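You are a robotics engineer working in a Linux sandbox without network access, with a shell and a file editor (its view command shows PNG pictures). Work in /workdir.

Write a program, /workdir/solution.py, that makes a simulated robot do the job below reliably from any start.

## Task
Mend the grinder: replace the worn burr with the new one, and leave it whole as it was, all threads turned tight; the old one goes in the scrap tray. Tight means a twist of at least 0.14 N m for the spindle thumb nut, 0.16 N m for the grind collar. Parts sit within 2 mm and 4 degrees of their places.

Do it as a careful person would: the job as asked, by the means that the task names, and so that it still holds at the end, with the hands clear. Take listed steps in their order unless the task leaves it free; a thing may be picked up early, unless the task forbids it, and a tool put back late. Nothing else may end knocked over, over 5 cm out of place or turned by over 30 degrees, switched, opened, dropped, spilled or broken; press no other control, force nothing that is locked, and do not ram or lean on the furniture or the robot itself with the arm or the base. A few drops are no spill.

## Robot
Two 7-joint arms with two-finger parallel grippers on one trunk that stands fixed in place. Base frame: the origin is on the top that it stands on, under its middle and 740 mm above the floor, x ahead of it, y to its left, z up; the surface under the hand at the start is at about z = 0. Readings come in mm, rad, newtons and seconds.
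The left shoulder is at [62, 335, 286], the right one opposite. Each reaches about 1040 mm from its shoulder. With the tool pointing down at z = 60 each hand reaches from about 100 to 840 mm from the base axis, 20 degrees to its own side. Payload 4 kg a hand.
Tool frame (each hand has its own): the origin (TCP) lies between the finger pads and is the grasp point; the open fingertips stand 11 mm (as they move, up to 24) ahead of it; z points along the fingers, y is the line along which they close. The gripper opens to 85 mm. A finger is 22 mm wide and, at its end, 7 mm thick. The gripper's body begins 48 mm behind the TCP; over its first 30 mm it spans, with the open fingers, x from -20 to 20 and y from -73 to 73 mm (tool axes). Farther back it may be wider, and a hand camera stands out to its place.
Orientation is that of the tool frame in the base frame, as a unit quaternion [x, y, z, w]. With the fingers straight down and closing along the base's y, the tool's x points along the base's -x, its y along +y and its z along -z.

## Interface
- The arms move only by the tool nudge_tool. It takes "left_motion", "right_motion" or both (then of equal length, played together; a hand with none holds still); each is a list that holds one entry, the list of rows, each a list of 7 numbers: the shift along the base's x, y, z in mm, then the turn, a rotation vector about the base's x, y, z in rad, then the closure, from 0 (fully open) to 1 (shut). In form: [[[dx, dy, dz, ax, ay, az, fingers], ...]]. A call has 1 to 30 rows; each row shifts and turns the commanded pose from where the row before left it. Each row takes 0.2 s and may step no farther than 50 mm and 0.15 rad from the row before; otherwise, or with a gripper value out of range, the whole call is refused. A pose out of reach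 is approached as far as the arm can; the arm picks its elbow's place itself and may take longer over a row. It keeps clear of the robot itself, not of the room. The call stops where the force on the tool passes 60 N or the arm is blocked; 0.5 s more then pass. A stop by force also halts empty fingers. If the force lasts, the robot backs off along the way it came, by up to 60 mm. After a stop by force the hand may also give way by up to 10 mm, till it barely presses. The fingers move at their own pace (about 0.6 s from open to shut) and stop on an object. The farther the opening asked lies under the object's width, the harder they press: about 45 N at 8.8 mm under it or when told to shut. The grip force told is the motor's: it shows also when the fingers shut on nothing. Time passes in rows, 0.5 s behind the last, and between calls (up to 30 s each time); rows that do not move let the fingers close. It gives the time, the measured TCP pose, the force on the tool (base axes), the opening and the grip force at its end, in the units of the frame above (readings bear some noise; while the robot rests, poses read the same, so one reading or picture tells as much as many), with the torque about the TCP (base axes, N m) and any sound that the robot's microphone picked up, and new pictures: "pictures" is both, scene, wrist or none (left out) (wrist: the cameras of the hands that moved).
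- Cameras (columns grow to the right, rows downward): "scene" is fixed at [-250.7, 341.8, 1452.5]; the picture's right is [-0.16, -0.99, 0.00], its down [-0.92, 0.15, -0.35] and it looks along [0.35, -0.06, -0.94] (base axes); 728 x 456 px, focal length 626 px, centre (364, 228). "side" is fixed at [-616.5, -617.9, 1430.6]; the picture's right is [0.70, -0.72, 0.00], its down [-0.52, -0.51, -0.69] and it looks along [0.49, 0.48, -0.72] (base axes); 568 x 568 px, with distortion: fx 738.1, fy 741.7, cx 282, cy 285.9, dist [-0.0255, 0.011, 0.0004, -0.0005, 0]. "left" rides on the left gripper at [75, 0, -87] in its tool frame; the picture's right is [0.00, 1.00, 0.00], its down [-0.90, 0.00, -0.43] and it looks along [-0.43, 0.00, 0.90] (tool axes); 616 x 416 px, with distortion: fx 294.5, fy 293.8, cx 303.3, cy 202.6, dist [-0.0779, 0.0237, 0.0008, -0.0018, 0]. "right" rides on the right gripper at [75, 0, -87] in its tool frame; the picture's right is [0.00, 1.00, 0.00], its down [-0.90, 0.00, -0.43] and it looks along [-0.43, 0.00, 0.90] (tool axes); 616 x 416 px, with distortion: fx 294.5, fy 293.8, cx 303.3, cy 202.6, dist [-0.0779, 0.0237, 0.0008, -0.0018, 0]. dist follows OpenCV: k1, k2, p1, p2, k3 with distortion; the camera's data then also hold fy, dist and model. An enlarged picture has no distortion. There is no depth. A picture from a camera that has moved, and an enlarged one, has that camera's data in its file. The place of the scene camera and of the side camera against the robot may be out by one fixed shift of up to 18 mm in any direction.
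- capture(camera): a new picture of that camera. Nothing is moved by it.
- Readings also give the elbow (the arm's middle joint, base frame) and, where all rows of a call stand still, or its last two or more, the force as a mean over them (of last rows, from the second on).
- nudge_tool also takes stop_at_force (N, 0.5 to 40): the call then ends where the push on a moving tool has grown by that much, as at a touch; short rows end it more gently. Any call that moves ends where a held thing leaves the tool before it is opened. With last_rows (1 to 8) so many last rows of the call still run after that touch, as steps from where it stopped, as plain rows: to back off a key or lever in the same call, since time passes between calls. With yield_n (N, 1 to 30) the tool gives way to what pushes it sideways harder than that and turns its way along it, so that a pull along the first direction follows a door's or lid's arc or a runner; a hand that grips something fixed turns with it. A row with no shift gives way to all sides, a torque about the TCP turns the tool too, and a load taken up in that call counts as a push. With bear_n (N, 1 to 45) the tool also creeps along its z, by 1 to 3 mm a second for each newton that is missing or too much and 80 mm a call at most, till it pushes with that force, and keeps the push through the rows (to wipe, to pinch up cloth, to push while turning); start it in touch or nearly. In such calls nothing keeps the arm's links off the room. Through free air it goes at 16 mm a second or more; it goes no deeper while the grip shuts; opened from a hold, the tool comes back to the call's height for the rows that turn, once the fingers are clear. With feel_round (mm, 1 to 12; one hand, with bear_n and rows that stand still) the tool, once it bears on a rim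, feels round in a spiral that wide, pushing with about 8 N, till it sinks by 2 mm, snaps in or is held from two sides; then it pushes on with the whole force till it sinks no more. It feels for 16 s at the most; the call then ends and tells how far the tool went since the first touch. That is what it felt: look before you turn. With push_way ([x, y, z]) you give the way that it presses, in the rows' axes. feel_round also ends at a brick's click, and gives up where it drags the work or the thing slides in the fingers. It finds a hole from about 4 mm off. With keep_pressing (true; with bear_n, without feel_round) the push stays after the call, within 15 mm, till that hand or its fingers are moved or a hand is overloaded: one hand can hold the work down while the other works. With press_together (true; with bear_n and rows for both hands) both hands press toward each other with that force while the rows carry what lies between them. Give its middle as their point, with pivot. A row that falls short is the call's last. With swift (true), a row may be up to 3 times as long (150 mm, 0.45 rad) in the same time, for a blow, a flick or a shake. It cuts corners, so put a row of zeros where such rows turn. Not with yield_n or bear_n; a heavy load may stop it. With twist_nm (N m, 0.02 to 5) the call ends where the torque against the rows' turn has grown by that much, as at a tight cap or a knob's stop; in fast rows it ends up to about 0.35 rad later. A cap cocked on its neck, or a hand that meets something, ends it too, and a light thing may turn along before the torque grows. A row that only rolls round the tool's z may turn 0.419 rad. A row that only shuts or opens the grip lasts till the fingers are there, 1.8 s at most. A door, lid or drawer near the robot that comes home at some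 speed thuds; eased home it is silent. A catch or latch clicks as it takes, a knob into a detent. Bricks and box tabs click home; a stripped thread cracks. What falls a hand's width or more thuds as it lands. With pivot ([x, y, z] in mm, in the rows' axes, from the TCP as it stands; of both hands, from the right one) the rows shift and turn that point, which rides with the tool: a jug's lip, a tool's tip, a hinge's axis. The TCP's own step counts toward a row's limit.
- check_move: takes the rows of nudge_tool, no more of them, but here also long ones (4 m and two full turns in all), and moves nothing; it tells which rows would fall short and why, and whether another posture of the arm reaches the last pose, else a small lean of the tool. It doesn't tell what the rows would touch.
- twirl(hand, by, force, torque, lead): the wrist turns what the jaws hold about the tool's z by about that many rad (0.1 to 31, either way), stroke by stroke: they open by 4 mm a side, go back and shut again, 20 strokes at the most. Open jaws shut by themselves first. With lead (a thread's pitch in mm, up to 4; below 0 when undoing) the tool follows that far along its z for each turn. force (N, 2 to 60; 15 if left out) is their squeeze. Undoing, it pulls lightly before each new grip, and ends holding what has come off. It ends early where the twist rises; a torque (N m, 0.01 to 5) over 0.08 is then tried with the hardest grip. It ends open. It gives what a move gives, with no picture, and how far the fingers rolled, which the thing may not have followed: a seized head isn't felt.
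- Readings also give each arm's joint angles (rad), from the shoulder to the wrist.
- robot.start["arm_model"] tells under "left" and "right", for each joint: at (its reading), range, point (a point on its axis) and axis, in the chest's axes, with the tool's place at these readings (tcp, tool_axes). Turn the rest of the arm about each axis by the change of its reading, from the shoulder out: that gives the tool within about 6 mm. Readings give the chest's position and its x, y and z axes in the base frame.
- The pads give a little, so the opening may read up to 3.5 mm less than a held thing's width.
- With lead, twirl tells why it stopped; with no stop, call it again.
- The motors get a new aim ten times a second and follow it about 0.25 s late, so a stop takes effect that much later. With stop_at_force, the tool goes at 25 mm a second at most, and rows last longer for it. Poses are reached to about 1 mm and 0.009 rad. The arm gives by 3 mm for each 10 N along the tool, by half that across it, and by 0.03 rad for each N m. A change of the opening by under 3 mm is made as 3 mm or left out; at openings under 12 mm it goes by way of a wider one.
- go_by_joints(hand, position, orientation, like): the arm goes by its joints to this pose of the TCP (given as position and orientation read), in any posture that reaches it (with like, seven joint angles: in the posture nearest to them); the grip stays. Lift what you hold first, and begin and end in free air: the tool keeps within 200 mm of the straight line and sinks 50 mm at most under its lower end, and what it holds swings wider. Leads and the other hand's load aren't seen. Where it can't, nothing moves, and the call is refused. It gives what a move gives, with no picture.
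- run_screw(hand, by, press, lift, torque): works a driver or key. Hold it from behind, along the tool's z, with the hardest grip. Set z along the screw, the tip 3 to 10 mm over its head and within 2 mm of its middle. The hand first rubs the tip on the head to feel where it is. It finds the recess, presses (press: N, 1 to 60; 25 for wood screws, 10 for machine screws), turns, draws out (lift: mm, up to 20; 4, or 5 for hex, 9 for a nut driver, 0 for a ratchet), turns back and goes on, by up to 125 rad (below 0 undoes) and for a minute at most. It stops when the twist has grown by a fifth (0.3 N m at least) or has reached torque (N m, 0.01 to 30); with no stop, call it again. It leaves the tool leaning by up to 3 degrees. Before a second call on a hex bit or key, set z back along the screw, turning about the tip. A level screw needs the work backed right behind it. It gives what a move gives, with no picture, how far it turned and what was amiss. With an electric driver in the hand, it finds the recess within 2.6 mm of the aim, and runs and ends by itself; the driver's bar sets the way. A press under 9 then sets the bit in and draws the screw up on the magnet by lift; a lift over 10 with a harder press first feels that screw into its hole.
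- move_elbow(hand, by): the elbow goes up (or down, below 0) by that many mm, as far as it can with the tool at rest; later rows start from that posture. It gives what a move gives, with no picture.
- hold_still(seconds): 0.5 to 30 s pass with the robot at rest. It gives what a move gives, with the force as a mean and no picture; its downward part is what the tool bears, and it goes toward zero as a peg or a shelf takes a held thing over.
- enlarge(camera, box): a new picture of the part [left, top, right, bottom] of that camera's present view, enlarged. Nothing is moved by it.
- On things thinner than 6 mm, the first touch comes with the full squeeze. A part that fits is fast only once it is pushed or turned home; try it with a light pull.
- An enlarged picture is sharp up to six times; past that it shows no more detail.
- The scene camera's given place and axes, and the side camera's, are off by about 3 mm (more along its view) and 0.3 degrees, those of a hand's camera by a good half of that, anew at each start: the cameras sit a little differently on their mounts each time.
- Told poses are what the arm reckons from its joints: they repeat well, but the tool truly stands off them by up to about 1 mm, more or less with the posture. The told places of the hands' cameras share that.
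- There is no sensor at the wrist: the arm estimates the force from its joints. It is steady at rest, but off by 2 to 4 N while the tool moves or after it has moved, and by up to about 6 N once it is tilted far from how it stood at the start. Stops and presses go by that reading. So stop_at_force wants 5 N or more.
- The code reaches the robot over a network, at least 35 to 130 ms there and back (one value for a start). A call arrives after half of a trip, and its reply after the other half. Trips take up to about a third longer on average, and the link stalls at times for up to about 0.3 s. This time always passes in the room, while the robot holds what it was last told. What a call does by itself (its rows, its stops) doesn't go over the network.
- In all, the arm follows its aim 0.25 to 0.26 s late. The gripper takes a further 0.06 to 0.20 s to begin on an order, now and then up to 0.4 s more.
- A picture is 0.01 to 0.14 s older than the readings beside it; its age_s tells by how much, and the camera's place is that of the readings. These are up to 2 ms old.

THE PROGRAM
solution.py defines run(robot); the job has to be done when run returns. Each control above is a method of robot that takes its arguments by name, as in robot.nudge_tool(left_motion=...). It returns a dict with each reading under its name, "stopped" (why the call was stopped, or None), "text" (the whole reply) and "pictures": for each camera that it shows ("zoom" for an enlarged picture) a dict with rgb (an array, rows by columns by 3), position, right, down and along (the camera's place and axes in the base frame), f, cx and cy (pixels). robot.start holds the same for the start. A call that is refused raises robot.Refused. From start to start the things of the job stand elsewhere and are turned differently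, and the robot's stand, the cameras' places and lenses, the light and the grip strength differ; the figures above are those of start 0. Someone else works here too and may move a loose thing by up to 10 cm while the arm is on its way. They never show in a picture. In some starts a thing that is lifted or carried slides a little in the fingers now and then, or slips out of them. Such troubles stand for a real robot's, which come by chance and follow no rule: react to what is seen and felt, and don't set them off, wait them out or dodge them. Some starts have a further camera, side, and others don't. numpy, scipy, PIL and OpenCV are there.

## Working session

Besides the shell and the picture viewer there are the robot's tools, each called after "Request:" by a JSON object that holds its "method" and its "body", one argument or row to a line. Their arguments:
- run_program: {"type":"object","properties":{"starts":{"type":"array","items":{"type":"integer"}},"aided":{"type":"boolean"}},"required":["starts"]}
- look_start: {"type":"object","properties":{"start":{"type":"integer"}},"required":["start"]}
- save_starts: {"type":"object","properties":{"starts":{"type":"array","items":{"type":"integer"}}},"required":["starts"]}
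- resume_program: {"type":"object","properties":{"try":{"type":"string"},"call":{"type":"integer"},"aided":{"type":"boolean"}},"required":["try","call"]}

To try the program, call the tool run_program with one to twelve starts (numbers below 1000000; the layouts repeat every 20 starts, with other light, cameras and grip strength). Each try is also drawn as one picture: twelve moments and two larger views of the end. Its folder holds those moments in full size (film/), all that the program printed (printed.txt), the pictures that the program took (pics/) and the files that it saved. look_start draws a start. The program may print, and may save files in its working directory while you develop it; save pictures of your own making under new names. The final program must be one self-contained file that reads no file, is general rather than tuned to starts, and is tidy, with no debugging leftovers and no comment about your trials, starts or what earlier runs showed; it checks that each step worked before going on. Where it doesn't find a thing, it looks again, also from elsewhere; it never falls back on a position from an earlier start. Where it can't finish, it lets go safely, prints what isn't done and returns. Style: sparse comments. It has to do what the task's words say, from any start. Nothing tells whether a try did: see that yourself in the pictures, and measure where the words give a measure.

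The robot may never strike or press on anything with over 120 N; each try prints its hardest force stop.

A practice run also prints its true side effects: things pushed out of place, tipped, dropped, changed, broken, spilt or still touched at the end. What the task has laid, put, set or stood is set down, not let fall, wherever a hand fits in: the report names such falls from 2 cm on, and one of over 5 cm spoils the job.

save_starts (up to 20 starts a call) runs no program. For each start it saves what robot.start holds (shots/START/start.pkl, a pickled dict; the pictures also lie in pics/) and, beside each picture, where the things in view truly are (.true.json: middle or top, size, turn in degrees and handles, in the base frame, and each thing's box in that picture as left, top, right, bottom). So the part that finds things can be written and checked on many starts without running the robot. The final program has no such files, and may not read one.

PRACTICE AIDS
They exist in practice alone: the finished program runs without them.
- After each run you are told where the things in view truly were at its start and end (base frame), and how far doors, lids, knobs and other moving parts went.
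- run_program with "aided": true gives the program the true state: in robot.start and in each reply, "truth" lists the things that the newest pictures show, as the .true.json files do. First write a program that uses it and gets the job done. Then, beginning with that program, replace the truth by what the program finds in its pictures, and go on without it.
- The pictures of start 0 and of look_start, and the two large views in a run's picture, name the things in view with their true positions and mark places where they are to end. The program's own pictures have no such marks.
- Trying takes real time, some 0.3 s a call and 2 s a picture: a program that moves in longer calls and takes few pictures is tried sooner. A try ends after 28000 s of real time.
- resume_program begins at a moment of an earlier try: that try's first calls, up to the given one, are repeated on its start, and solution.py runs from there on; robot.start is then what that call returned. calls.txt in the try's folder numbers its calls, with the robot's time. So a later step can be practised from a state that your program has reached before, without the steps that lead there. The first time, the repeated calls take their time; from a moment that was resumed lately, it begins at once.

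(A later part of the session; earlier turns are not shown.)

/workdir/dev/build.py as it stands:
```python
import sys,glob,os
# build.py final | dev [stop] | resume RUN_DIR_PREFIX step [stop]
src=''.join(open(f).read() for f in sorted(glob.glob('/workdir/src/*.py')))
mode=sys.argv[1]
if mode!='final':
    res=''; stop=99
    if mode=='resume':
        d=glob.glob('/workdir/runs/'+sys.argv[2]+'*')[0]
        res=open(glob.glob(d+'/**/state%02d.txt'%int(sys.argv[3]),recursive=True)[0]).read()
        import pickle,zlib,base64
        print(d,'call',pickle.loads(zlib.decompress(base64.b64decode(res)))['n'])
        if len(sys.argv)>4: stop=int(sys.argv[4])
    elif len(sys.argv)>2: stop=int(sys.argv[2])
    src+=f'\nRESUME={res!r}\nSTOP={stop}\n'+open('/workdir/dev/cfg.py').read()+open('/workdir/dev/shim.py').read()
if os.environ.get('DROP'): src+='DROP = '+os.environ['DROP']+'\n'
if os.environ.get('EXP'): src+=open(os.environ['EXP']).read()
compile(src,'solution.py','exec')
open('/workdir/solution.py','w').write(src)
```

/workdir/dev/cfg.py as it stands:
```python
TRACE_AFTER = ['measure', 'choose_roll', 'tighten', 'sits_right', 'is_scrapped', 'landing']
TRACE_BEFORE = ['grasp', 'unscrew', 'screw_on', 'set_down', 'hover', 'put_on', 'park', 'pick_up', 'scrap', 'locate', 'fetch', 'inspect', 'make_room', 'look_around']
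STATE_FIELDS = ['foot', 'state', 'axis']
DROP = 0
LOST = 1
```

```bash
cd /workdir && python3 dev/build.py final && wc -l solution.py && awk 'length>120' solution.py | head && python3 -m pyflakes solution.py; sed -n 1,420p solution.py
```

```text
1299 solution.py
"""Replace the worn burr of a coffee grinder. Lengths are in mm, angles in rad."""
from contextlib import suppress
from dataclasses import dataclass, field
from functools import cached_property, lru_cache, partial
from itertools import cycle, product

import cv2
import numpy as np
from scipy import ndimage
from scipy.optimize import least_squares, minimize
from scipy.spatial.transform import Rotation

UP = np.array([0.0, 0.0, 1.0])
CELL = 4.0
GRID = np.stack(np.mgrid[-400:1000:CELL, -900:900:CELL], -1)
TRAY_SIDES = np.array([130.0, 100.0])
TRAY_FLOOR = 4.0
PLAY = 18.0  # between the open fingers and a part


@dataclass(eq=False)
class Part:
    """A turned part; heights count from its foot."""

    name: str
    profile: tuple  # radius and height of each corner of its section
    seat: float  # height of the foot in the whole grinder
    face: float  # height of the face by which it is measured
    circles: tuple  # radius and height over that face
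    waist: float = 0.0  # height of its widest band
    width: float = 0.0  # between the fingers
    grip: float = 0.0  # height of the TCP
    entry: float = 0.0  # how deep it goes in or over what lies below
    lead: float = 0.0
    turns: float = 0.0
    tight: float = 0.0  # N m
    state: str = "fitted"  # or held, loose, lost
    foot: np.ndarray = None
    axis: np.ndarray = field(default_factory=UP.copy)

    def __post_init__(self):
        self.radius, self.height = np.max(self.profile, axis=0)
        self.opening = self.width + PLAY
        self.thread = self.lead * self.turns

    @property
    def middle(self):
        return self.foot + self.waist * self.axis

    def points(self):
        a = unit(np.cross(self.axis, np.eye(3)[np.abs(self.axis).argmin()]))
        ring = level(np.linspace(0, 2 * np.pi, 24)).T @ [a, np.cross(self.axis, a)]
        return np.vstack([self.foot + z * self.axis + r * ring for r, z in self.profile])


def grinder_parts():
    burr = dict(profile=((5.35, 0), (15.55, 0), (16, 9), (9.5, 22), (4.75, 22)),
                seat=126, face=22, circles=((9.5, 0), (4.75, 0), (16, -13)),
                waist=6, width=32, grip=26.5, entry=32)
    return [
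        Part("lid", ((0, 0), (24.5, 0), (24.5, 6), (29.3, 6), (29.3, 13), (10.5, 13.5), (10.5, 27), (0, 28)),
             seat=201, face=13.5, circles=((27.7, 0), (29.3, -1.5)),
             waist=10, width=22, grip=39, entry=6),
        Part("hopper", ((15, 0), (17.7, 0), (17.7, 6), (29, 6), (29, 56), (26, 56), (26, 9), (15, 9)),
             seat=151, face=56, circles=((29, 0), (26, 0)),
             waist=31, width=58, grip=49, entry=6),
        Part("collar", ((26.2, 0), (29.5, 0), (29.5, 36), (19.5, 36), (19, 29.5), (26.2, 29.5)),
             seat=121, face=36, circles=((29.65, -0.8), (28.5, 0), (19.95, 0)),
             waist=18, width=59.2, grip=27, entry=25, lead=1.5, turns=3, tight=0.16),
        Part("ring", ((17, 0), (20.5, 0), (20.5, 5), (23.3, 5), (23.3, 21.3), (23, 27), (14, 27), (14, 21.3)),
             seat=123, face=27, circles=((23.3, -0.8), (22.2, 0), (14.65, 0), (13.65, -0.8)),
             waist=15, width=46.8, grip=31, entry=40),
        Part("nut", ((5.05, 0), (9.7, 0), (10.2, 15), (4.35, 15)),
             seat=148, face=15, circles=((10.15, 0), (4.35, 0)),
             waist=7.5, width=20, grip=27, entry=10, lead=1.25, turns=6, tight=0.14),
        Part("worn burr", **burr),
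        Part("new burr", **burr, state="lost"),
    ]


class Setback(Exception):
    """A step went wrong."""


class Impasse(Setback):
    """A step went wrong in a way that another go is unlikely to mend."""


def unit(v):
    return v / np.linalg.norm(v, axis=-1, keepdims=True)


def at_height(point, z):
    return np.array([point[0], point[1], z], float)


def apart(a, b):
    return np.linalg.norm(np.asarray(a)[..., :2] - np.asarray(b)[..., :2], axis=-1)


def level(angle):
    return np.array([np.cos(angle), np.sin(angle)])


def wrap(angle):
    return (angle + np.pi) % (2 * np.pi) - np.pi


def local(points, origin, ahead):
    return (np.asarray(points)[..., :2] - origin) @ np.array([ahead, [-ahead[1], ahead[0]]]).T


def cell_of(points):
    cells = np.rint((np.asarray(points)[..., :2] - GRID[0, 0]) / CELL).astype(int)
    return tuple(np.moveaxis(np.clip(cells, 0, np.array(GRID.shape[:2]) - 1), -1, 0))


def sample(image, pixels):
    return ndimage.map_coordinates(image, [pixels[..., 1], pixels[..., 0]], order=1)


def band_mean(plan, inner, outer):
    n = int(outer / CELL)
    r = np.hypot(*np.mgrid[-n:n + 1, -n:n + 1]) * CELL
    kernel = ((r >= inner) & (r <= outer)).astype(np.float32)
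    return cv2.filter2D(plan, -1, kernel / kernel.sum())


class View:
    """A picture with its camera."""

    def __init__(self, picture, shift=0.0):
        self.rgb = np.array(picture["rgb"], np.float32)
        self.origin = np.array(picture["position"], float) + shift
        self.axes = np.array([picture["right"], picture["down"], picture["along"]], float)
        self.f = np.array([picture["f"], picture.get("fy", picture["f"])], float)
        self.c = np.array([picture["cx"], picture["cy"]], float) - 0.5
        self.dist = np.array(picture.get("dist", np.zeros(5)), float)

    def project(self, points):
        d = (points - self.origin) @ self.axes.T
        x, y = (np.clip(d[..., i] / np.maximum(d[..., 2], 1e-3), -2, 2) for i in (0, 1))
        k1, k2, p1, p2, k3 = self.dist
        r2 = x * x + y * y
        k = 1 + r2 * (k1 + r2 * (k2 + r2 * k3))
        bent = [x * k + 2 * p1 * x * y + p2 * (r2 + 2 * x * x),
                y * k + p1 * (r2 + 2 * y * y) + 2 * p2 * x * y]
        return np.stack(bent, -1) * self.f + self.c

    def rays(self, pixels):
        if not len(pixels):
            return np.zeros((0, 3))
        xy = cv2.undistortPoints(((pixels - self.c) / self.f)[:, None], np.eye(3), self.dist)[:, 0]
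        return np.c_[xy, np.ones(len(xy))] @ self.axes

    def hit(self, rays, z):
        return self.origin + rays * ((z - self.origin[2]) / rays[..., 2])[..., None]

    def plan(self, mask, z=0.0):
        """The mask as it falls on the grid at this height."""
        points = np.dstack([GRID, np.full(GRID.shape[:2], z)])
        return sample(mask.astype(np.float32), self.project(points))

    @cached_property
    def colours(self):
        """Masks by hue, judged against the table, which stays green under a warm or cold cast."""
        light = np.log(cv2.GaussianBlur(self.rgb, (0, 0), 0.7) + 4)
        red, blue = light[..., 0] - light[..., 1], light[..., 2] - light[..., 1]
        green = 0.6 * red + 0.8 * blue < -0.16
        grey = light.mean(2)
        if green.any():
            red, blue, grey = (channel - np.median(channel[green]) for channel in (red, blue, grey))
        table = (np.hypot(red, blue) < 0.13) & (grey > -1.2)
        return {
            "table": table,
            "timber": (red > 0.42) & (red < 0.95) & (blue > -0.42) & (blue < 0.12),
            "gold": (red > 0.2) & (blue < -0.38),
            "red": (red > 0.85) & (blue > -0.25),
            "black": ~table & (grey < -0.5),
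        }

    @cached_property
    def edges(self):
        """Rays through edge points, and through points a pixel along their edges."""
        image = cv2.GaussianBlur(np.sqrt(self.rgb + 8), (0, 0), 1.0 if self.dist.any() else 1.5)
        gx, gy = (cv2.Sobel(image, cv2.CV_32F, i, 1 - i) / 8 for i in (1, 0))
        a, b = (gx * gx - gy * gy).sum(2), 2 * (gx * gy).sum(2)
        size = np.sqrt(((gx * gx + gy * gy).sum(2) + np.hypot(a, b)) / 2)
        least = max(4 * np.percentile(size, 30), 0.06)
        v, u = np.nonzero(size > least)
        angle = np.arctan2(b[v, u], a[v, u]) / 2
        across = np.c_[np.cos(angle), np.sin(angle)]
        pixels, middle = np.c_[u, v].astype(float), size[v, u]
        low, high = (sample(size, pixels + s * across) for s in (-1, 1))
        flank = np.minimum(*(sample(size, pixels + s * across) for s in (-3, 3)))
        crest = (middle > low) & (middle >= high) & (middle - flank > 0.7 * least)
        offset = 0.5 * (low - high) / np.minimum(low + high - 2 * middle, -1e-9)
        pixels = (pixels + across * offset[:, None])[crest]
        return self.rays(pixels), self.rays(pixels + across[crest, ::-1] * [-1, 1])

    def blobs(self, colour, z, radius):
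        """Likely middles of round patches of a colour that have table around them."""
        plan = self.plan(self.colours[colour], z)
        table = band_mean(self.plan(self.colours["table"], z), 1.5 * radius, 3.5 * radius)
        score = band_mean(plan, 0, 0.9 * radius) - 2 * band_mean(plan, 1.5 * radius, 2.2 * radius)
        score *= np.minimum(table / 0.4, 1)
        score = cv2.GaussianBlur(score, (0, 0), 1)
        peaks = (score == ndimage.maximum_filter(score, 13)) & (score > 0.15)
        return list(zip(GRID[peaks], score[peaks]))

    def trays(self):
        """Middle and long axis of each red patch that has the size of the tray."""
        plan = (self.plan(self.colours["red"], 22) > 0.5).astype(np.uint8)
        for outline in cv2.findContours(plan, cv2.RETR_EXTERNAL, cv2.CHAIN_APPROX_NONE)[0]:
            corners = GRID[0, 0] + CELL * cv2.boxPoints(cv2.minAreaRect(outline))[:, ::-1]
            short, long = sorted(np.diff(corners[:3], axis=0), key=np.linalg.norm)
            sides = np.linalg.norm([long, short], axis=1) + CELL
            if np.abs(sides - TRAY_SIDES).max() < 14 and cv2.contourArea(outline) * CELL**2 > 0.55 * sides.prod():
                yield corners.mean(0), unit(long)

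    def circle_peaks(self, part, centre, reach):
        """Likely centres of the upright part's face near a point."""
        cell = max(0.4, 0.6 * np.linalg.norm(centre - self.origin) / self.f[0])
        half, n = int((reach + part.radius) / cell) + 5, int(part.radius / cell) + 4
        i, j = np.mgrid[-n:n + 1, -n:n + 1] * cell
        score = 0
        for radius, rise in part.circles:
            first, second = ((self.hit(rays, centre[2] + rise) - centre)[:, :2] for rays in self.edges)
            cells, step = np.rint(first / cell).astype(int) + half, second - first
            inside = ((cells >= 0) & (cells <= 2 * half)).all(1)
            ring = np.exp(-0.5 * ((np.hypot(i, j) - radius) / (1.4 * cell)) ** 2) / (2 * np.pi * radius)
            angle = 2 * np.arctan2(step[:, 0], -step[:, 1])
            for wave in (np.cos, np.sin):
                votes = np.zeros((2 * half + 1,) * 2, np.float32)
                np.add.at(votes, tuple(cells[inside].T), (np.linalg.norm(step, axis=1) * wave(angle))[inside])
                score += cv2.filter2D(votes, -1, ring * wave(2 * np.arctan2(j, i)), borderType=cv2.BORDER_CONSTANT)
        offsets = np.stack(np.mgrid[-half:half + 1, -half:half + 1], -1) * cell
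        peaks = (score == ndimage.maximum_filter(score, 7)) & (score > 0.2) & (apart(offsets, [0, 0]) <= reach)
        return [centre + at_height(offset, 0) for offset in offsets[peaks][np.argsort(-score[peaks])[:2]]]

    def fit_face(self, part, centre):
        """The centre of the face, with its height from its size, and how well edges bear it out."""
        radii, rises = np.array(part.circles, float).T
        fine = max(0.45, np.linalg.norm(centre - self.origin) / self.f[0])
        near = apart(self.hit(self.edges[0], centre[2]), centre) < 2 * part.radius
        first, second = (rays[near] for rays in self.edges)

        def spokes(c, rays, which):
            return (self.hit(rays, c[2] + rises[which]) - c)[:, :2]

        def misfit(c, rays, which):
            return np.linalg.norm(spokes(c, rays, which), axis=1) - radii[which]

        for window in fine * np.array([3, 2.2, 1.6, 1.2, 1.2]):
            gaps = np.abs([misfit(centre, first, k) for k in range(len(radii))])
            which, gaps = gaps.argmin(0), gaps.min(0)
            d = spokes(centre, first, which)
            use = (gaps < window) & (np.abs((unit(d) * unit(spokes(centre, second, which) - d)).sum(1)) < 0.65)
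            if use.sum() < 15:
                return centre, 0.0
            centre = least_squares(misfit, centre, args=(first[use], which[use]), loss="cauchy", f_scale=window / 2).x
        sectors = np.zeros((len(radii), 36))
        sector = np.floor(np.arctan2(*d.T) / np.pi * 18).astype(int)
        np.maximum.at(sectors, (which[use], sector[use]), 1 - 0.3 * gaps[use] / window)
        return centre, sectors.mean()

    def find_face(self, part, centre, reach):
        starts = centre + np.outer(np.linspace(-7, 7, 5), unit(self.origin - centre))
        peaks = [peak for start in starts for peak in self.circle_peaks(part, start, reach)]
        return max((self.fit_face(part, peak) for peak in peaks), key=lambda fit: fit[1], default=(centre, 0.0))


def likely_places(views, colour, z, radius):
    """Places of a round, coloured thing on which the views agree; the likeliest first."""
    found = [blob for view in views for blob in view.blobs(colour, z, radius)]
    places = []
    while found:
        weights = [sum(s * s for q, s in found if apart(p, q) < 35) for p, _ in found]
        best = found[int(np.argmax(weights))][0]
        points, scores = zip(*[(q, s) for q, s in found if apart(best, q) < 35])
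        places.append(np.average(points, 0, np.power(scores, 4)))
        found = [(q, s) for q, s in found if apart(best, q) >= 35]
    return places


@lru_cache(None)
def visible_lines(profile, side, height):
    """Points and tangents of the edges that a turned shape shows to an eye at (side, 0, height)."""
    lines = []
    for (r, z), (s, w) in zip(profile, profile[1:] + profile[:1]):
        lines += [(*(r * level(a)), z, *level(a + np.pi / 2), 0) for a in np.linspace(0, 2 * np.pi, int(2 * r))]
        cosine = (r + (s - r) * (height - z) / (w - z)) / max(side, 1) if w > z + 2 else 1
        for a in (np.arccos(cosine), -np.arccos(cosine)) if abs(cosine) < 1 else ():
            low, high = np.array([[*(r * level(a)), z], [*(s * level(a)), w]])
            lines += [(*p, *unit(high - low)) for p in np.linspace(low, high, int((w - z) / 3) + 2)[1:-1]]
    points, tangents = np.hsplit(np.array(lines), 2)
    solid = cv2.erode(cv2.fillPoly(np.zeros((300, 300), np.uint8), [np.int32(4 * np.array(profile) + 4)], 1), None)
    sight = points[:, None] + unit([side, 0, height] - points)[:, None] * np.arange(1, 70)[:, None]
    r, z = (np.clip(4 * v + 4.5, 0, 299).astype(int) for v in (apart(sight, [0, 0]), sight[..., 2]))
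    seen = ~solid[z, r].any(1)
    return points[seen], tangents[seen]


class Sighting:
    """Scores poses of a part by how near its lines fall to edges of like slope in a view."""

    def __init__(self, view, part, place):
        self.view, self.part = view, part
        self.pixel = np.linalg.norm(place - view.origin) / view.f[0]
        first, second = (view.project(view.origin + rays) for rays in view.edges)
        slopes = np.arctan2(*(second - first).T)
        blank = np.ones((12, *view.rgb.shape[:2]), np.uint8)
        for k, layer in enumerate(blank):
            layer[self.index(first[np.abs(np.sin(slopes - k * np.pi / 12)) < 0.36])] = 0
        self.gaps = np.array([cv2.distanceTransform(layer, cv2.DIST_L2, 3) for layer in blank])
        self.gaps[:, [0, -1]] = self.gaps[:, :, [0, -1]] = 99

    def index(self, pixels):
        return tuple(np.clip(pixels[..., 1 - i] + 0.5, 0, self.view.rgb.shape[i] - 1).astype(int) for i in (0, 1))

    def match(self, middle, axis, slack, shifts=0):
        foot = middle - self.part.waist * axis
        eye = self.view.origin - foot
        side = unit(eye - (eye @ axis) * axis)
        frame = np.array([side, np.cross(axis, side), axis])
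        points, tangents = visible_lines(self.part.profile, *np.round(frame[::2] @ eye / 8) * 8)
        first, second = (self.view.project(foot + p @ frame) for p in (points, points + tangents))
        layers = np.rint(np.arctan2(*(second - first).T) / np.pi * 12).astype(int) % 12
        return 1 / (1 + (self.gaps[(layers, *self.index(first + shifts))] * (self.pixel / slack)) ** 2) - 0.3


def find_pose(part, views, place, reach=26):
    """Middle and axis of a part that lies anyhow near a place, and how well the views bear that out."""
    sightings = [Sighting(view, part, place) for view in views]
    step = 1 + part.radius / 15
    middles = place + np.mgrid[-reach:reach:step, -reach:reach:step, -reach:reach:2 * step].reshape(3, -1).T
    z = np.linspace(-1, 1, 240)
    axes = np.c_[(np.sqrt(1 - z * z) * level(2.4 * np.arange(len(z)))).T, z]
    scores = 0
    for s in sightings:
        pixels = s.view.project(middles) - s.view.project(place)
        shifts, index = np.unique(np.rint(pixels * s.pixel / step) * step / s.pixel, axis=0, return_inverse=True)
        matches = np.array([s.match(place, axis, 0.7 * step, shifts[:, None]).sum(1) for axis in axes])
        scores += matches[:, index.ravel()]

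    def cost(x, slack=0.5):
        return -sum(s.match(x[:3], unit(x[3:]), slack).sum() for s in sightings)

    def refine(middle, axis):
        x = np.r_[middle, unit(axis) * part.radius]
        for slack in (1.6, 0.8, 0.5):
            options = dict(initial_simplex=x + 2 * slack * np.eye(7, 6), maxfev=150)
            x = minimize(cost, x, (slack,), "Nelder-Mead", options=options).x
        return x

    fits = []
    for _ in range(8):
        i, j = np.unravel_index(scores.argmax(), scores.shape)
        fits.append(refine(middles[j], axes[i]))
        scores[axes @ axes[i] > 0.9] = -np.inf
    middle, axis = np.split(min(fits, key=cost), 2)
    shifts = {0, part.height - 2 * part.waist}
    fits += [refine(middle + shift * unit(axis), other) for shift in shifts for other in (-axis, UP)]
    middle, axis = np.split(min(fits, key=cost), 2)
    return middle, unit(axis), np.mean([s.match(middle, unit(axis), 0.5).mean() for s in sightings])


OUTWARD = Rotation.from_matrix(np.diag([1.0, -1.0, -1.0]))
ROLL_STEP = 0.2  # faster rolls swing the elbow


class Hand:
    """One arm. A stance is: bearing and reach from the shoulder, height, roll, lean about x and y.

    At roll 0 the hand's camera points away from the shoulder.
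    """

    def __init__(self, robot, name):
        self.robot, self.name = robot, name
        self.shoulder = np.array(robot.start["arm_model"][name]["point"][1][:2])
        self.opening = 85.0
        self.held = None
        self.held_width = self.held_foot = self.held_axis = None
        self.rest_pitch = 0.0  # at which the load is to be set down
        self.camera_error = np.zeros(3)
        self.read(robot.start)
        self.aim, self.aim_turn = self.at, self.turn
        self.lens = View(robot.start["pictures"][name])
        self.lens.origin = self.to_tool(self.lens.origin)
        self.lens.axes = self.turn.inv().apply(self.lens.axes)

    def read(self, reply):
        self.at, self.force, self.moment, self.joints, self.elbow = (
            np.array(reply[f"{self.name}_{key}"])
            for key in ("position", "contact_force", "moment", "joint angles", "elbow"))
        self.turn = Rotation.from_quat(reply[self.name + "_orientation"])
        self.width = reply[self.name + "_width"]
        if self.held:
            self.held.foot = self.at + self.turn.apply(self.held_foot)
            self.held.axis = self.turn.apply(self.held_axis)

    def to_tool(self, point):
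        return self.turn.inv().apply(point - self.at)

    def bearing(self, point):
        return np.arctan2(point[1] - self.shoulder[1], point[0] - self.shoulder[0])

    def stance(self, point, turn, near_roll):
        x, _, z = turn.as_matrix().T
        lean = np.cross(-UP, z)
        lean *= np.arccos(np.clip(-z[2], -1, 1)) / max(np.linalg.norm(lean), 1e-9)
        x = Rotation.from_rotvec(-lean).apply(x)
        roll = near_roll + wrap(np.arctan2(x[1], x[0]) - self.bearing(point) - near_roll)
        return np.array([self.bearing(point), apart(point, self.shoulder), point[2], roll, *lean[:2]])

    def now(self):
        return self.stance(self.aim, self.aim_turn, self.joints[6] * (1 if self.name == "right" else -1))

    def pose(self, stance):
        bearing, reach, z, roll, *lean = stance
python3.13: No module named pyflakes
```

```bash
cd /workdir && sed -n 420,860p solution.py
```

```text
        bearing, reach, z, roll, *lean = stance
        turn = Rotation.from_rotvec([*lean, 0]) * Rotation.from_rotvec((bearing + roll) * UP) * OUTWARD
        return at_height(self.shoulder + reach * level(bearing), z), turn

    def over(self, point, roll, offset=(0, 0, 0), pitch=0.0):
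        """The stance that has the point at this offset in the tool's axes; pitch lifts the camera."""
        turn = Rotation.from_rotvec((self.bearing(point) + roll) * UP) * OUTWARD * Rotation.from_rotvec([0, pitch, 0])
        return self.stance(point - turn.apply(offset), turn, roll)

    def rows_through(self, stances):
        poses = [(self.aim, self.aim_turn)] + [self.pose(s) for s in stances]
        return [[*(q - p), *(s * r.inv()).as_rotvec()] for (p, r), (q, s) in zip(poses, poses[1:])]

    def motion(self, rows):
        return {self.name + "_motion": [[[*map(float, row), 1 - self.opening / 85] for row in rows]]}

    def play(self, rows, **stops):
        """Runs the rows; tells whether one of the stops ended them."""
        for first in range(0, len(rows), 30):
            batch = np.array(rows[first:first + 30], float)
            reply = self.robot.nudge_tool(**self.motion(batch), **stops)
            self.read(reply)
            if reply["stopped"] and "stop_at_force" in stops:
                self.aim = at_height(self.aim, self.at[2])
            elif reply["stopped"] or "bear_n" in stops:
                self.aim, self.aim_turn = self.at, self.turn
            else:
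                for row in batch:
                    self.aim, self.aim_turn = self.aim + row[:3], Rotation.from_rotvec(row[3:]) * self.aim_turn
            if self.held and self.width < self.held_width - 4:
                part, self.held = self.held, None
                part.state = "lost"
                raise Setback(f"the {part.name} slipped out of the fingers")
            if reply["stopped"]:
                if not stops:
                    raise Setback(f"the {self.name} arm was stopped: {reply['stopped']}")
                return True
        return False

    def glide(self, stances):
        """Rows along the stances that ease in and out."""
        steps = np.array(self.rows_through(stances))
        shifts, turns = (np.linalg.norm(half, axis=1) for half in (steps[:, :3], steps[:, 3:]))
        marks = np.r_[0, np.cumsum(np.maximum(shifts / (30 if self.held else 42), turns / 0.135))]
        shares = np.ones(1) if marks[-1] < 0.4 else np.r_[0.4, np.ones(int(marks[-1])), 0.6]
        stops = np.cumsum(shares) / shares.sum() * marks[-1]
        path = [np.interp(stops, marks, column) for column in np.transpose([self.now(), *stances])]
        return self.rows_through(np.transpose(path)) if marks[-1] > 0.01 else []

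    def follow(self, stances):
        """Moves through free air. A move ends a little off its aim by chance; a wide miss is made good."""
        for way in (stances, stances[-1:]):
            self.play(self.glide(way))
            miss = np.linalg.norm(self.at - self.aim)
            share = 0.15 if miss < 3 else 1
            self.aim = self.aim + share * (self.at - self.aim)
            skew = (self.turn * self.aim_turn.inv()).as_rotvec()
            self.aim_turn = Rotation.from_rotvec(share * skew) * self.aim_turn
            if miss < 3:
                return
        raise Setback(f"the {self.name} arm falls short")

    def go(self, stance):
        self.follow(np.linspace(self.now(), stance, 9)[1:])

    def rise(self, z):
        stance = self.now()
        if z > stance[2] + 1:
            stance[2] = z
            self.go(stance)

    def feel_to(self, z, force, step=3.0):
        """Moves straight up or down to a height; tells whether it met something."""
        count = max(1, int(np.ceil(abs(z - self.aim[2]) / step)))
        return self.play([[0, 0, (z - self.aim[2]) / count, 0, 0, 0]] * count, stop_at_force=force)

    def rolling(self, angle, shift=0.0):
        count = max(1, int(np.ceil(abs(angle) / ROLL_STEP)))
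        return [[0, 0, shift / count, 0, 0, angle / count]] * count

    def roll_to(self, point, roll):
        self.play(self.rolling(roll - self.now()[3]) + [[*(point - self.aim), 0, 0, 0]])
        self.go(self.over(point, roll))

    def in_range(self, stance):
        point, turn = self.pose(stance)
        return 246 < np.linalg.norm(point - turn.apply([0, 0, 310]) - at_height(self.shoulder, 286)) < 726

    def reaches(self, stances):
        return "every row is in reach" in self.robot.check_move(**self.motion(self.rows_through(stances)))["text"]

    def ease_elbow(self):
        if abs(local(self.elbow, self.shoulder, level(self.bearing(self.at)))[1]) > 115:
            self.read(self.robot.move_elbow(hand=self.name, by=200))
            self.aim, self.aim_turn = self.at, self.turn

    def open(self, opening):
        self.held, opening = None, np.clip(round(opening), 0, 85)
        if opening != self.opening:
            self.opening = opening
            self.play([[0] * 6])

    def grip(self, part, width, rest_pitch=0.0):
        self.open(width - 14)
        if abs(self.width - width) > 4.5:
            raise Setback(f"the fingers missed the {part.name}")
        self.held, self.held_width, self.rest_pitch = part, self.width, rest_pitch
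        self.held_foot, self.held_axis = self.to_tool(part.foot), self.turn.inv().apply(part.axis)

    def view(self):
        reply = self.robot.capture(camera=self.name)
        return View(reply["pictures"][self.name], -self.turn.apply(self.camera_error))

    def close_up(self, point, radius):
        point = self.to_tool(point)
        size = np.array(self.lens.rgb.shape[1::-1])
        share = 2 * radius * self.lens.f[1] / np.linalg.norm(point - self.lens.origin) / size[1]
        half = size / 2 * np.clip(share, 1 / 6, 1)
        middle = np.clip(self.lens.project(point), half, size - half)
        reply = self.robot.enlarge(camera=self.name, box=[int(v) for v in (*(middle - half), *(middle + half))])
        return View(reply["pictures"]["zoom"], -self.turn.apply(self.camera_error))

    def underside(self, opening, loaded=True):
        """Points, in the tool's axes, that outline the hand and its load toward the table."""
        half = opening / 2
        tip = np.sqrt(57**2 - (half - 5.3) ** 2) - 32.2
        boxes = [((-11, 11), (half, half + 9), tip), ((-14, 14), (half, half + 20), -12),
                 ((-20, 20), (0, min(half + 42, 73)), -42), ((40, 95), (0, 16), -70), ((30, 85), (0, 48), -135)]
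        discs = [(38, -78), (48, -140), (48, -190), (55, -240), (75, -310), (60, -360)]
        points = [(x, side * y, z) for xs, ys, z in boxes for side in (-1, 1)
                  for x in np.linspace(*xs, 5) for y in np.linspace(*ys, 6)]
        points += [(*(r * share * level(a)), z) for r, z in discs
                   for share in (0.5, 1) for a in np.linspace(0, 2 * np.pi, 24)]
        return np.vstack([points, self.to_tool(self.held.points())] if loaded and self.held else points)


TALL, WALL = 280.0, 900.0


class Table:
    """A map of the table top."""

    def __init__(self, parts, hands):
        self.parts, self.hands = parts, hands
        self.seen_bare = np.zeros(GRID.shape[:2], bool)
        self.open_air = np.any([apart(GRID, hand.at) < 130 for hand in hands], axis=0)
        self.axis = None  # of the grinder
        self.front = None
        self.tray = None

    def note(self, view):
        """Adds to the map. The places of the high, fixed cameras are less sure."""
        bare = ndimage.binary_opening(view.plan(view.colours["table"]) > 0.7, iterations=2)
        self.seen_bare |= ndimage.binary_erosion(bare, iterations=5) if view.origin[2] > 750 else bare
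        return view

    def note_tray(self, view):
        inland = self.edge_distance()
        for tray in view.trays():
            if inland[cell_of(tray[0])] > 30:
                self.tray = tray
                return True
        return False

    def note_front(self, views):
        """The grinder's black foot plate stands out at its front."""
        black = np.mean([view.plan(view.colours["black"], 10) for view in views], axis=0)
        evidence = black - 2.0 * self.seen_bare
        ways = map(level, np.arange(0, 2 * np.pi, 0.04))
        self.front = max(ways, key=lambda way: evidence[self.on_plate(GRID, 0, way)].sum())

    def on_plate(self, points, margin, front=None):
        place = local(points, self.axis, self.front if front is None else front)
        return (np.abs(place - [22, 0]) < np.array([92.5, 60]) + margin).all(-1)

    def in_tray(self, points, margin):
        return (np.abs(local(points, *self.tray)) < TRAY_SIDES / 2 + margin).all(-1)

    def ledges(self):
        """Places other than the table itself where a part may come to rest."""
        frame = np.array([self.front, [-self.front[1], self.front[0]]])
        places = [at_height(self.axis + [85, y] @ frame, 10) for y in (-28, 28)]
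        places += [at_height(part.middle, part.height - 8)
                   for part in self.parts if part.state == "loose" and part.radius > 20]
        if self.tray:
            places += [at_height(self.tray[0] + x * self.tray[1], TRAY_FLOOR) for x in (-24, 24)]
        return places + [at_height(self.axis + corner, 122) for corner in product((-24, 24), repeat=2)]

    def likeliest_patch(self, unexplained, part, near):
        """The middle of the patch that is most like the part and belongs to nothing known."""
        patches = unexplained * (self.heights(margin=8, without=part) == 0)
        inner = band_mean(patches, 0, 0.9 * part.radius)
        score = inner - 1.5 * band_mean(patches, part.radius + 20, part.radius + 30) - apart(GRID, near) / 800
        score = cv2.GaussianBlur(score, (0, 0), 0.7) - (inner < 0.15)
        return GRID.reshape(-1, 2)[score.argmax()]

    def stray_near(self, view, point):
        """Whether the view shows something near the point where the map has bare table."""
        cells = GRID[apart(GRID, point) < 65]
        sight = np.linspace(np.c_[cells, np.zeros(len(cells))], view.origin, 50)
        bare = sight[0, (sight[..., 2] >= self.heights(margin=8)[cell_of(sight)]).all(0)]
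        return sample(1.0 - view.colours["table"], view.project(bare)).sum() > 12

    def edge_distance(self):
        """Only broad patches outline the table: shadows on the walls look green too."""
        broad = room_around(room_around(~self.seen_bare) > 45) <= 45
        hull = cv2.convexHull(np.argwhere(broad)[:, ::-1])
        return room_around(cv2.fillConvexPoly(np.zeros(broad.shape, np.uint8), hull, 1) == 0)

    def heights(self, margin=0, without=None):
        """How high things stand in each cell; what is neither known nor seen bare counts as tall."""
        mast = (np.abs(GRID - [-2, 0]) < [78, 27]).all(-1)
        things = [(apart(GRID, [0, 0]) < 48, 97), (mast, 97)]
        hidden = [apart(GRID, hand.shoulder) < 110 for hand in self.hands]
        if self.axis is not None:
            out = apart(GRID, self.axis)
            things += [(out < 6, 158), (out < 26, 128)]
            things += [(out < part.radius + 1, part.seat + part.height + part.entry * (part.state == "lost"))
                       for part in self.parts if part.state in ("fitted", "lost") and part is not without]
            hidden.append(out < 150)
            if self.front is not None:
                place = local(GRID, self.axis, self.front)
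                things += [(self.on_plate(GRID, 0), 11), (np.linalg.norm(place, 4, axis=-1) < 53, 122),
                           ((np.abs(place - [65, 0]) < [28, 13]).all(-1), 100)]
        if self.tray:
            things += [(self.in_tray(GRID, 0), TRAY_FLOOR), (self.in_tray(GRID, 2) & ~self.in_tray(GRID, -7), 26)]
        for part in self.parts:
            if part.state == "loose":
                out = apart(GRID, part.middle) - apart(part.points(), part.middle).max()
                hidden.append(out < 25)
                if part is not without:
                    things.append((out < 1, part.points()[:, 2].max()))
        heights = np.max([area * height for area, height in things], axis=0)
        known = self.seen_bare | np.any(hidden, axis=0) | ndimage.binary_dilation(heights > 0, iterations=6)
        beyond = self.edge_distance() == 0
        heights[ndimage.binary_opening(~known, np.ones((11, 11))) | beyond] = TALL
        heights[beyond & ~self.open_air] = WALL
        heights = ndimage.maximum_filter(heights, 2 * int(margin / CELL) + 1)
        pole, idle_hand = ([-30, 0], 30), (self.hands[1].at, 85)
        for foot, radius in [pole, idle_hand] + [(hand.shoulder, 70) for hand in self.hands]:
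            heights[apart(GRID, foot) < radius] = WALL
        return heights


def clearance(heights, pose, outline):
    points = pose[0] + pose[1].apply(outline)
    return (points[:, 2] - heights[cell_of(points)]).min()


def room_around(blocked):
    return cv2.distanceTransform(np.uint8(~blocked), cv2.DIST_L2, cv2.DIST_MASK_PRECISE) * CELL


NECK = Part("neck", ((25, 6.5),), seat=121, face=6.5, circles=((25.15, -0.7), (24.15, 0), (22.35, 0)))
LOOK = (45, 0, 72)  # where a face lies in the tool's axes to be measured
ASKANCE = ((60, -68, 72), (0, 0, 72), (60, 68, 72))
ROLLS = np.array(sorted(np.arange(-9, 10) * 0.31, key=abs))
PITCHES = np.arange(-3, 6) * 0.195
STROKE = 1.45
LEVERS = np.array([500, 1, 1, 100, 300, 300])  # mm for each unit of a stance
BULGES = np.outer([0, -70, 70, -150], np.eye(6)[1])
DETOURS = np.random.default_rng(0).normal(0, [150, 70, 0, 60, 60, 60], (24, 6))


class Job:
    def __init__(self, robot):
        self.robot = robot
        self.hands = [Hand(robot, "right"), Hand(robot, "left")]
        self.parts = grinder_parts()
        *self.covers, self.worn, self.new = self.parts
        self.table = Table(self.parts, self.hands)
        self.fitter = None  # the hand that works on the grinder
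        self.failed_grips, self.dead_ends = [], []
        self.laid_in_tray = False
        self.lookouts = cycle(350 * level(angle) for angle in (0, 0.8, -0.8))

    @property
    def hand(self):
        return self.hands[0]

    def seat(self, part):
        return at_height(self.table.axis, part.seat)

    # Moving about

    def route(self, goal, *then):
        """The level stretch of a way to the goal that is clear and in reach, if there is one."""
        hand = self.hand
        if not all(map(hand.in_range, (goal, *then))):
            return None
        heights = np.maximum(self.table.heights(margin=12), 58)
        outline = hand.underside(max(hand.width, hand.opening))
        for bulges in (BULGES, DETOURS):
            ways = []
            for bulge in bulges:
                way = np.linspace(hand.now(), goal, 21) + np.outer(np.sin(np.linspace(0, np.pi, 21)), bulge / LEVERS)
                safe = max(s[2] + 22 - clearance(heights, hand.pose(s), outline) for s in way)
                way[:, 2] = np.linspace(*np.maximum(way[[0, -1], 2], safe), len(way))
                if all(map(hand.in_range, way[2::2])):
                    ways.append((safe + 2 * np.linalg.norm(bulge), way))
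            ways.sort(key=lambda entry: entry[0])
            for _, way in ways[:3]:
                if hand.reaches([*way[::2], goal, *then]):
                    return way
        return None

    def travel(self, goals):
        """Goes to the first of these stances that can be reached: up, across and down."""
        hand = self.hand
        hand.ease_elbow()
        for goal in goals:
            if np.abs((goal - hand.now()) * LEVERS).max() < 15:
                return hand.go(goal)
            way = self.route(goal)
            if way is not None:
                hand.rise(way[0, 2])
                hand.follow(way[1:])
                return hand.go(goal) if way[-1, 2] > goal[2] + 1 else None
        raise Setback(f"there is no way for the {hand.name} arm")

    def vantages(self, point, rolls, part=None, scales=(1, 1.3, 1.6, 2, 2.4), look=LOOK):
        """Stances with a clear line of sight to the point; upright ones first."""
        hand = self.hand
        heights = self.table.heights(margin=8, without=part)
        outline = hand.underside(max(hand.width, hand.opening))
        sight = look - hand.lens.origin
        for pitch, roll in product((0, 0.45), rolls):
            for scale in scales:
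                target = hand.lens.origin + scale * sight
                stance = hand.over(point, roll, target, pitch)
                line = target - np.outer(range(55, 150, 10) if part else [], unit(sight))
                if hand.in_range(stance) and clearance(heights, hand.pose(stance), np.vstack([outline, line])) > 12:
                    yield stance
                    break

    def choose_roll(self, part, foot, rolls=ROLLS):
        """A roll at which the hand can look at the part there and get its fingers round it."""
        hand = self.hand
        outline = hand.underside(part.opening, loaded=False)
        for margin in (12, 4):
            heights = self.table.heights(margin, without=part)
            for roll in rolls:
                grip = hand.over(foot + part.grip * UP, roll)
                if hand.in_range(grip) and clearance(heights, hand.pose(grip), outline) > 0.5:
                    look = next(self.vantages(foot + part.face * UP, [roll], part), None)
                    if look is not None and self.route(look, grip) is not None:
                        return roll
        return None

    def stand_aside(self, work):
        """Takes the hand away from the place of work and goes on with the other."""
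        hand, other = self.hands
        inland = self.table.edge_distance()
        busy = [other.shoulder, work, (other.shoulder + work) / 2]
        busy += [part.foot[:2] for part in self.parts if part.state == "loose"]
        roll = np.clip(hand.now()[3], -1.5, 1.5)
        stances = [np.array([bearing, 320, 500, roll, 0, 0]) for bearing in np.arange(-1.5, 1.6, 0.1)]

        def merit(stance):
            point = hand.pose(stance)[0]
            return min(apart(busy, point).min(), 480) + 3 * min(inland[cell_of(point)], 150) - 20 * abs(stance[0])

        self.travel(sorted(stances, key=merit, reverse=True))
        self.hands.reverse()

    # Looking

    def overviews(self):
        cameras = [name for name in ("scene", "side") if name in self.robot.start["pictures"]]
        return [self.table.note(View(self.robot.capture(camera=name)["pictures"][name])) for name in cameras]

    def hover(self, point, scale=2.2):
        """A picture from well above a point of the table."""
        hand = self.hand
        point = hand.shoulder + level(hand.bearing(point)) * np.clip(apart(point, hand.shoulder), 240, 640)
        self.travel(self.vantages(at_height(point, 20), (0, -1.5, 1.5), scales=np.linspace(scale, 2.5, 3)))
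        return self.table.note(hand.view())

    def measure(self, part, foot, rolls=(0, -1.5, 1.5, -2.7, 2.7), reach=12, snap=2.5):
        """The foot of the part, if it stands near there. A height within snap is taken as expected."""
        face = foot + part.face * UP
        self.travel(self.vantages(face, rolls, part))
        view = self.hand.close_up(face, part.radius + reach + 2)
        centre, support = view.find_face(part, face, reach)
        if support < 0.7 or abs(centre[2] - face[2]) > 11:
            return None
        if abs(centre[2] - face[2]) < snap:
            return at_height(view.hit(centre - view.origin, face[2]), foot[2])
        return centre - part.face * UP

    def on_grinder(self, part):
        foot = self.measure(part, self.seat(part))
        if foot is None or foot[2] != part.seat:
            return self.measure(part, self.seat(part), (-1.2, 1.2, 0), reach=25)
        return foot

    def get_ready(self):
        table, lid = self.table, self.covers[0]
        views = self.overviews() + [table.note(hand.view()) for hand in self.hands]
        any(map(table.note_tray, views))
        for place in likely_places(views, "gold", 14, self.new.radius)[:1]:
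            self.new.foot, self.new.state = at_height(place, 0), "loose"
        for table.axis in likely_places(views, "timber", lid.seat + lid.face, lid.radius)[:3]:
            self.hands.sort(key=lambda hand: (330 < apart(hand.shoulder, table.axis) < 650, hand.name == "right"))
            self.stand_aside(table.axis)
            self.fitter = self.hand
            foot = self.measure(lid, self.seat(lid), reach=28)
            if foot is not None:
                table.note_front(self.calibrate(lid, foot))
                any(map(table.note_tray, self.overviews()))
                for part in (*self.covers, self.worn):
                    part.foot = self.seat(part)
                return
        table.axis, lookout = None, next(self.lookouts)
        self.stand_aside(lookout)
        self.hover(lookout, 3.4)
        raise Setback("the grinder is not to be seen")

    def calibrate(self, part, foot):
        """Finds the grinder's axis and the camera's error on its mount from views at three rolls."""
        hand = self.hand
        system, seen, views = [], [], []
        for rolls in ((-1.5, -1.0), (1.5, 1.0), (0,)):
            found = self.measure(part, foot, rolls, snap=0)
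            if found is None:
                raise Setback(f"the {part.name} is not to be seen")
            views.append(self.table.note(hand.view()))
            system.append(np.c_[np.eye(3, 2), hand.turn.as_matrix()])
            seen.append(found - part.seat * UP)
        solution = np.linalg.lstsq(np.vstack(system), np.hstack(seen), rcond=None)[0]
        self.table.axis = solution[:2]
        hand.camera_error += solution[2:]
        return views

    def find_tray(self):
        table = self.table
        for shift in (0, 0, 90, -90):
            if table.note_tray(self.hover((table.tray[0] if table.tray else table.axis) + shift, 1.8)):
                return
            seen_from_afar = any(map(table.note_tray, self.overviews()))
        if not seen_from_afar:
```

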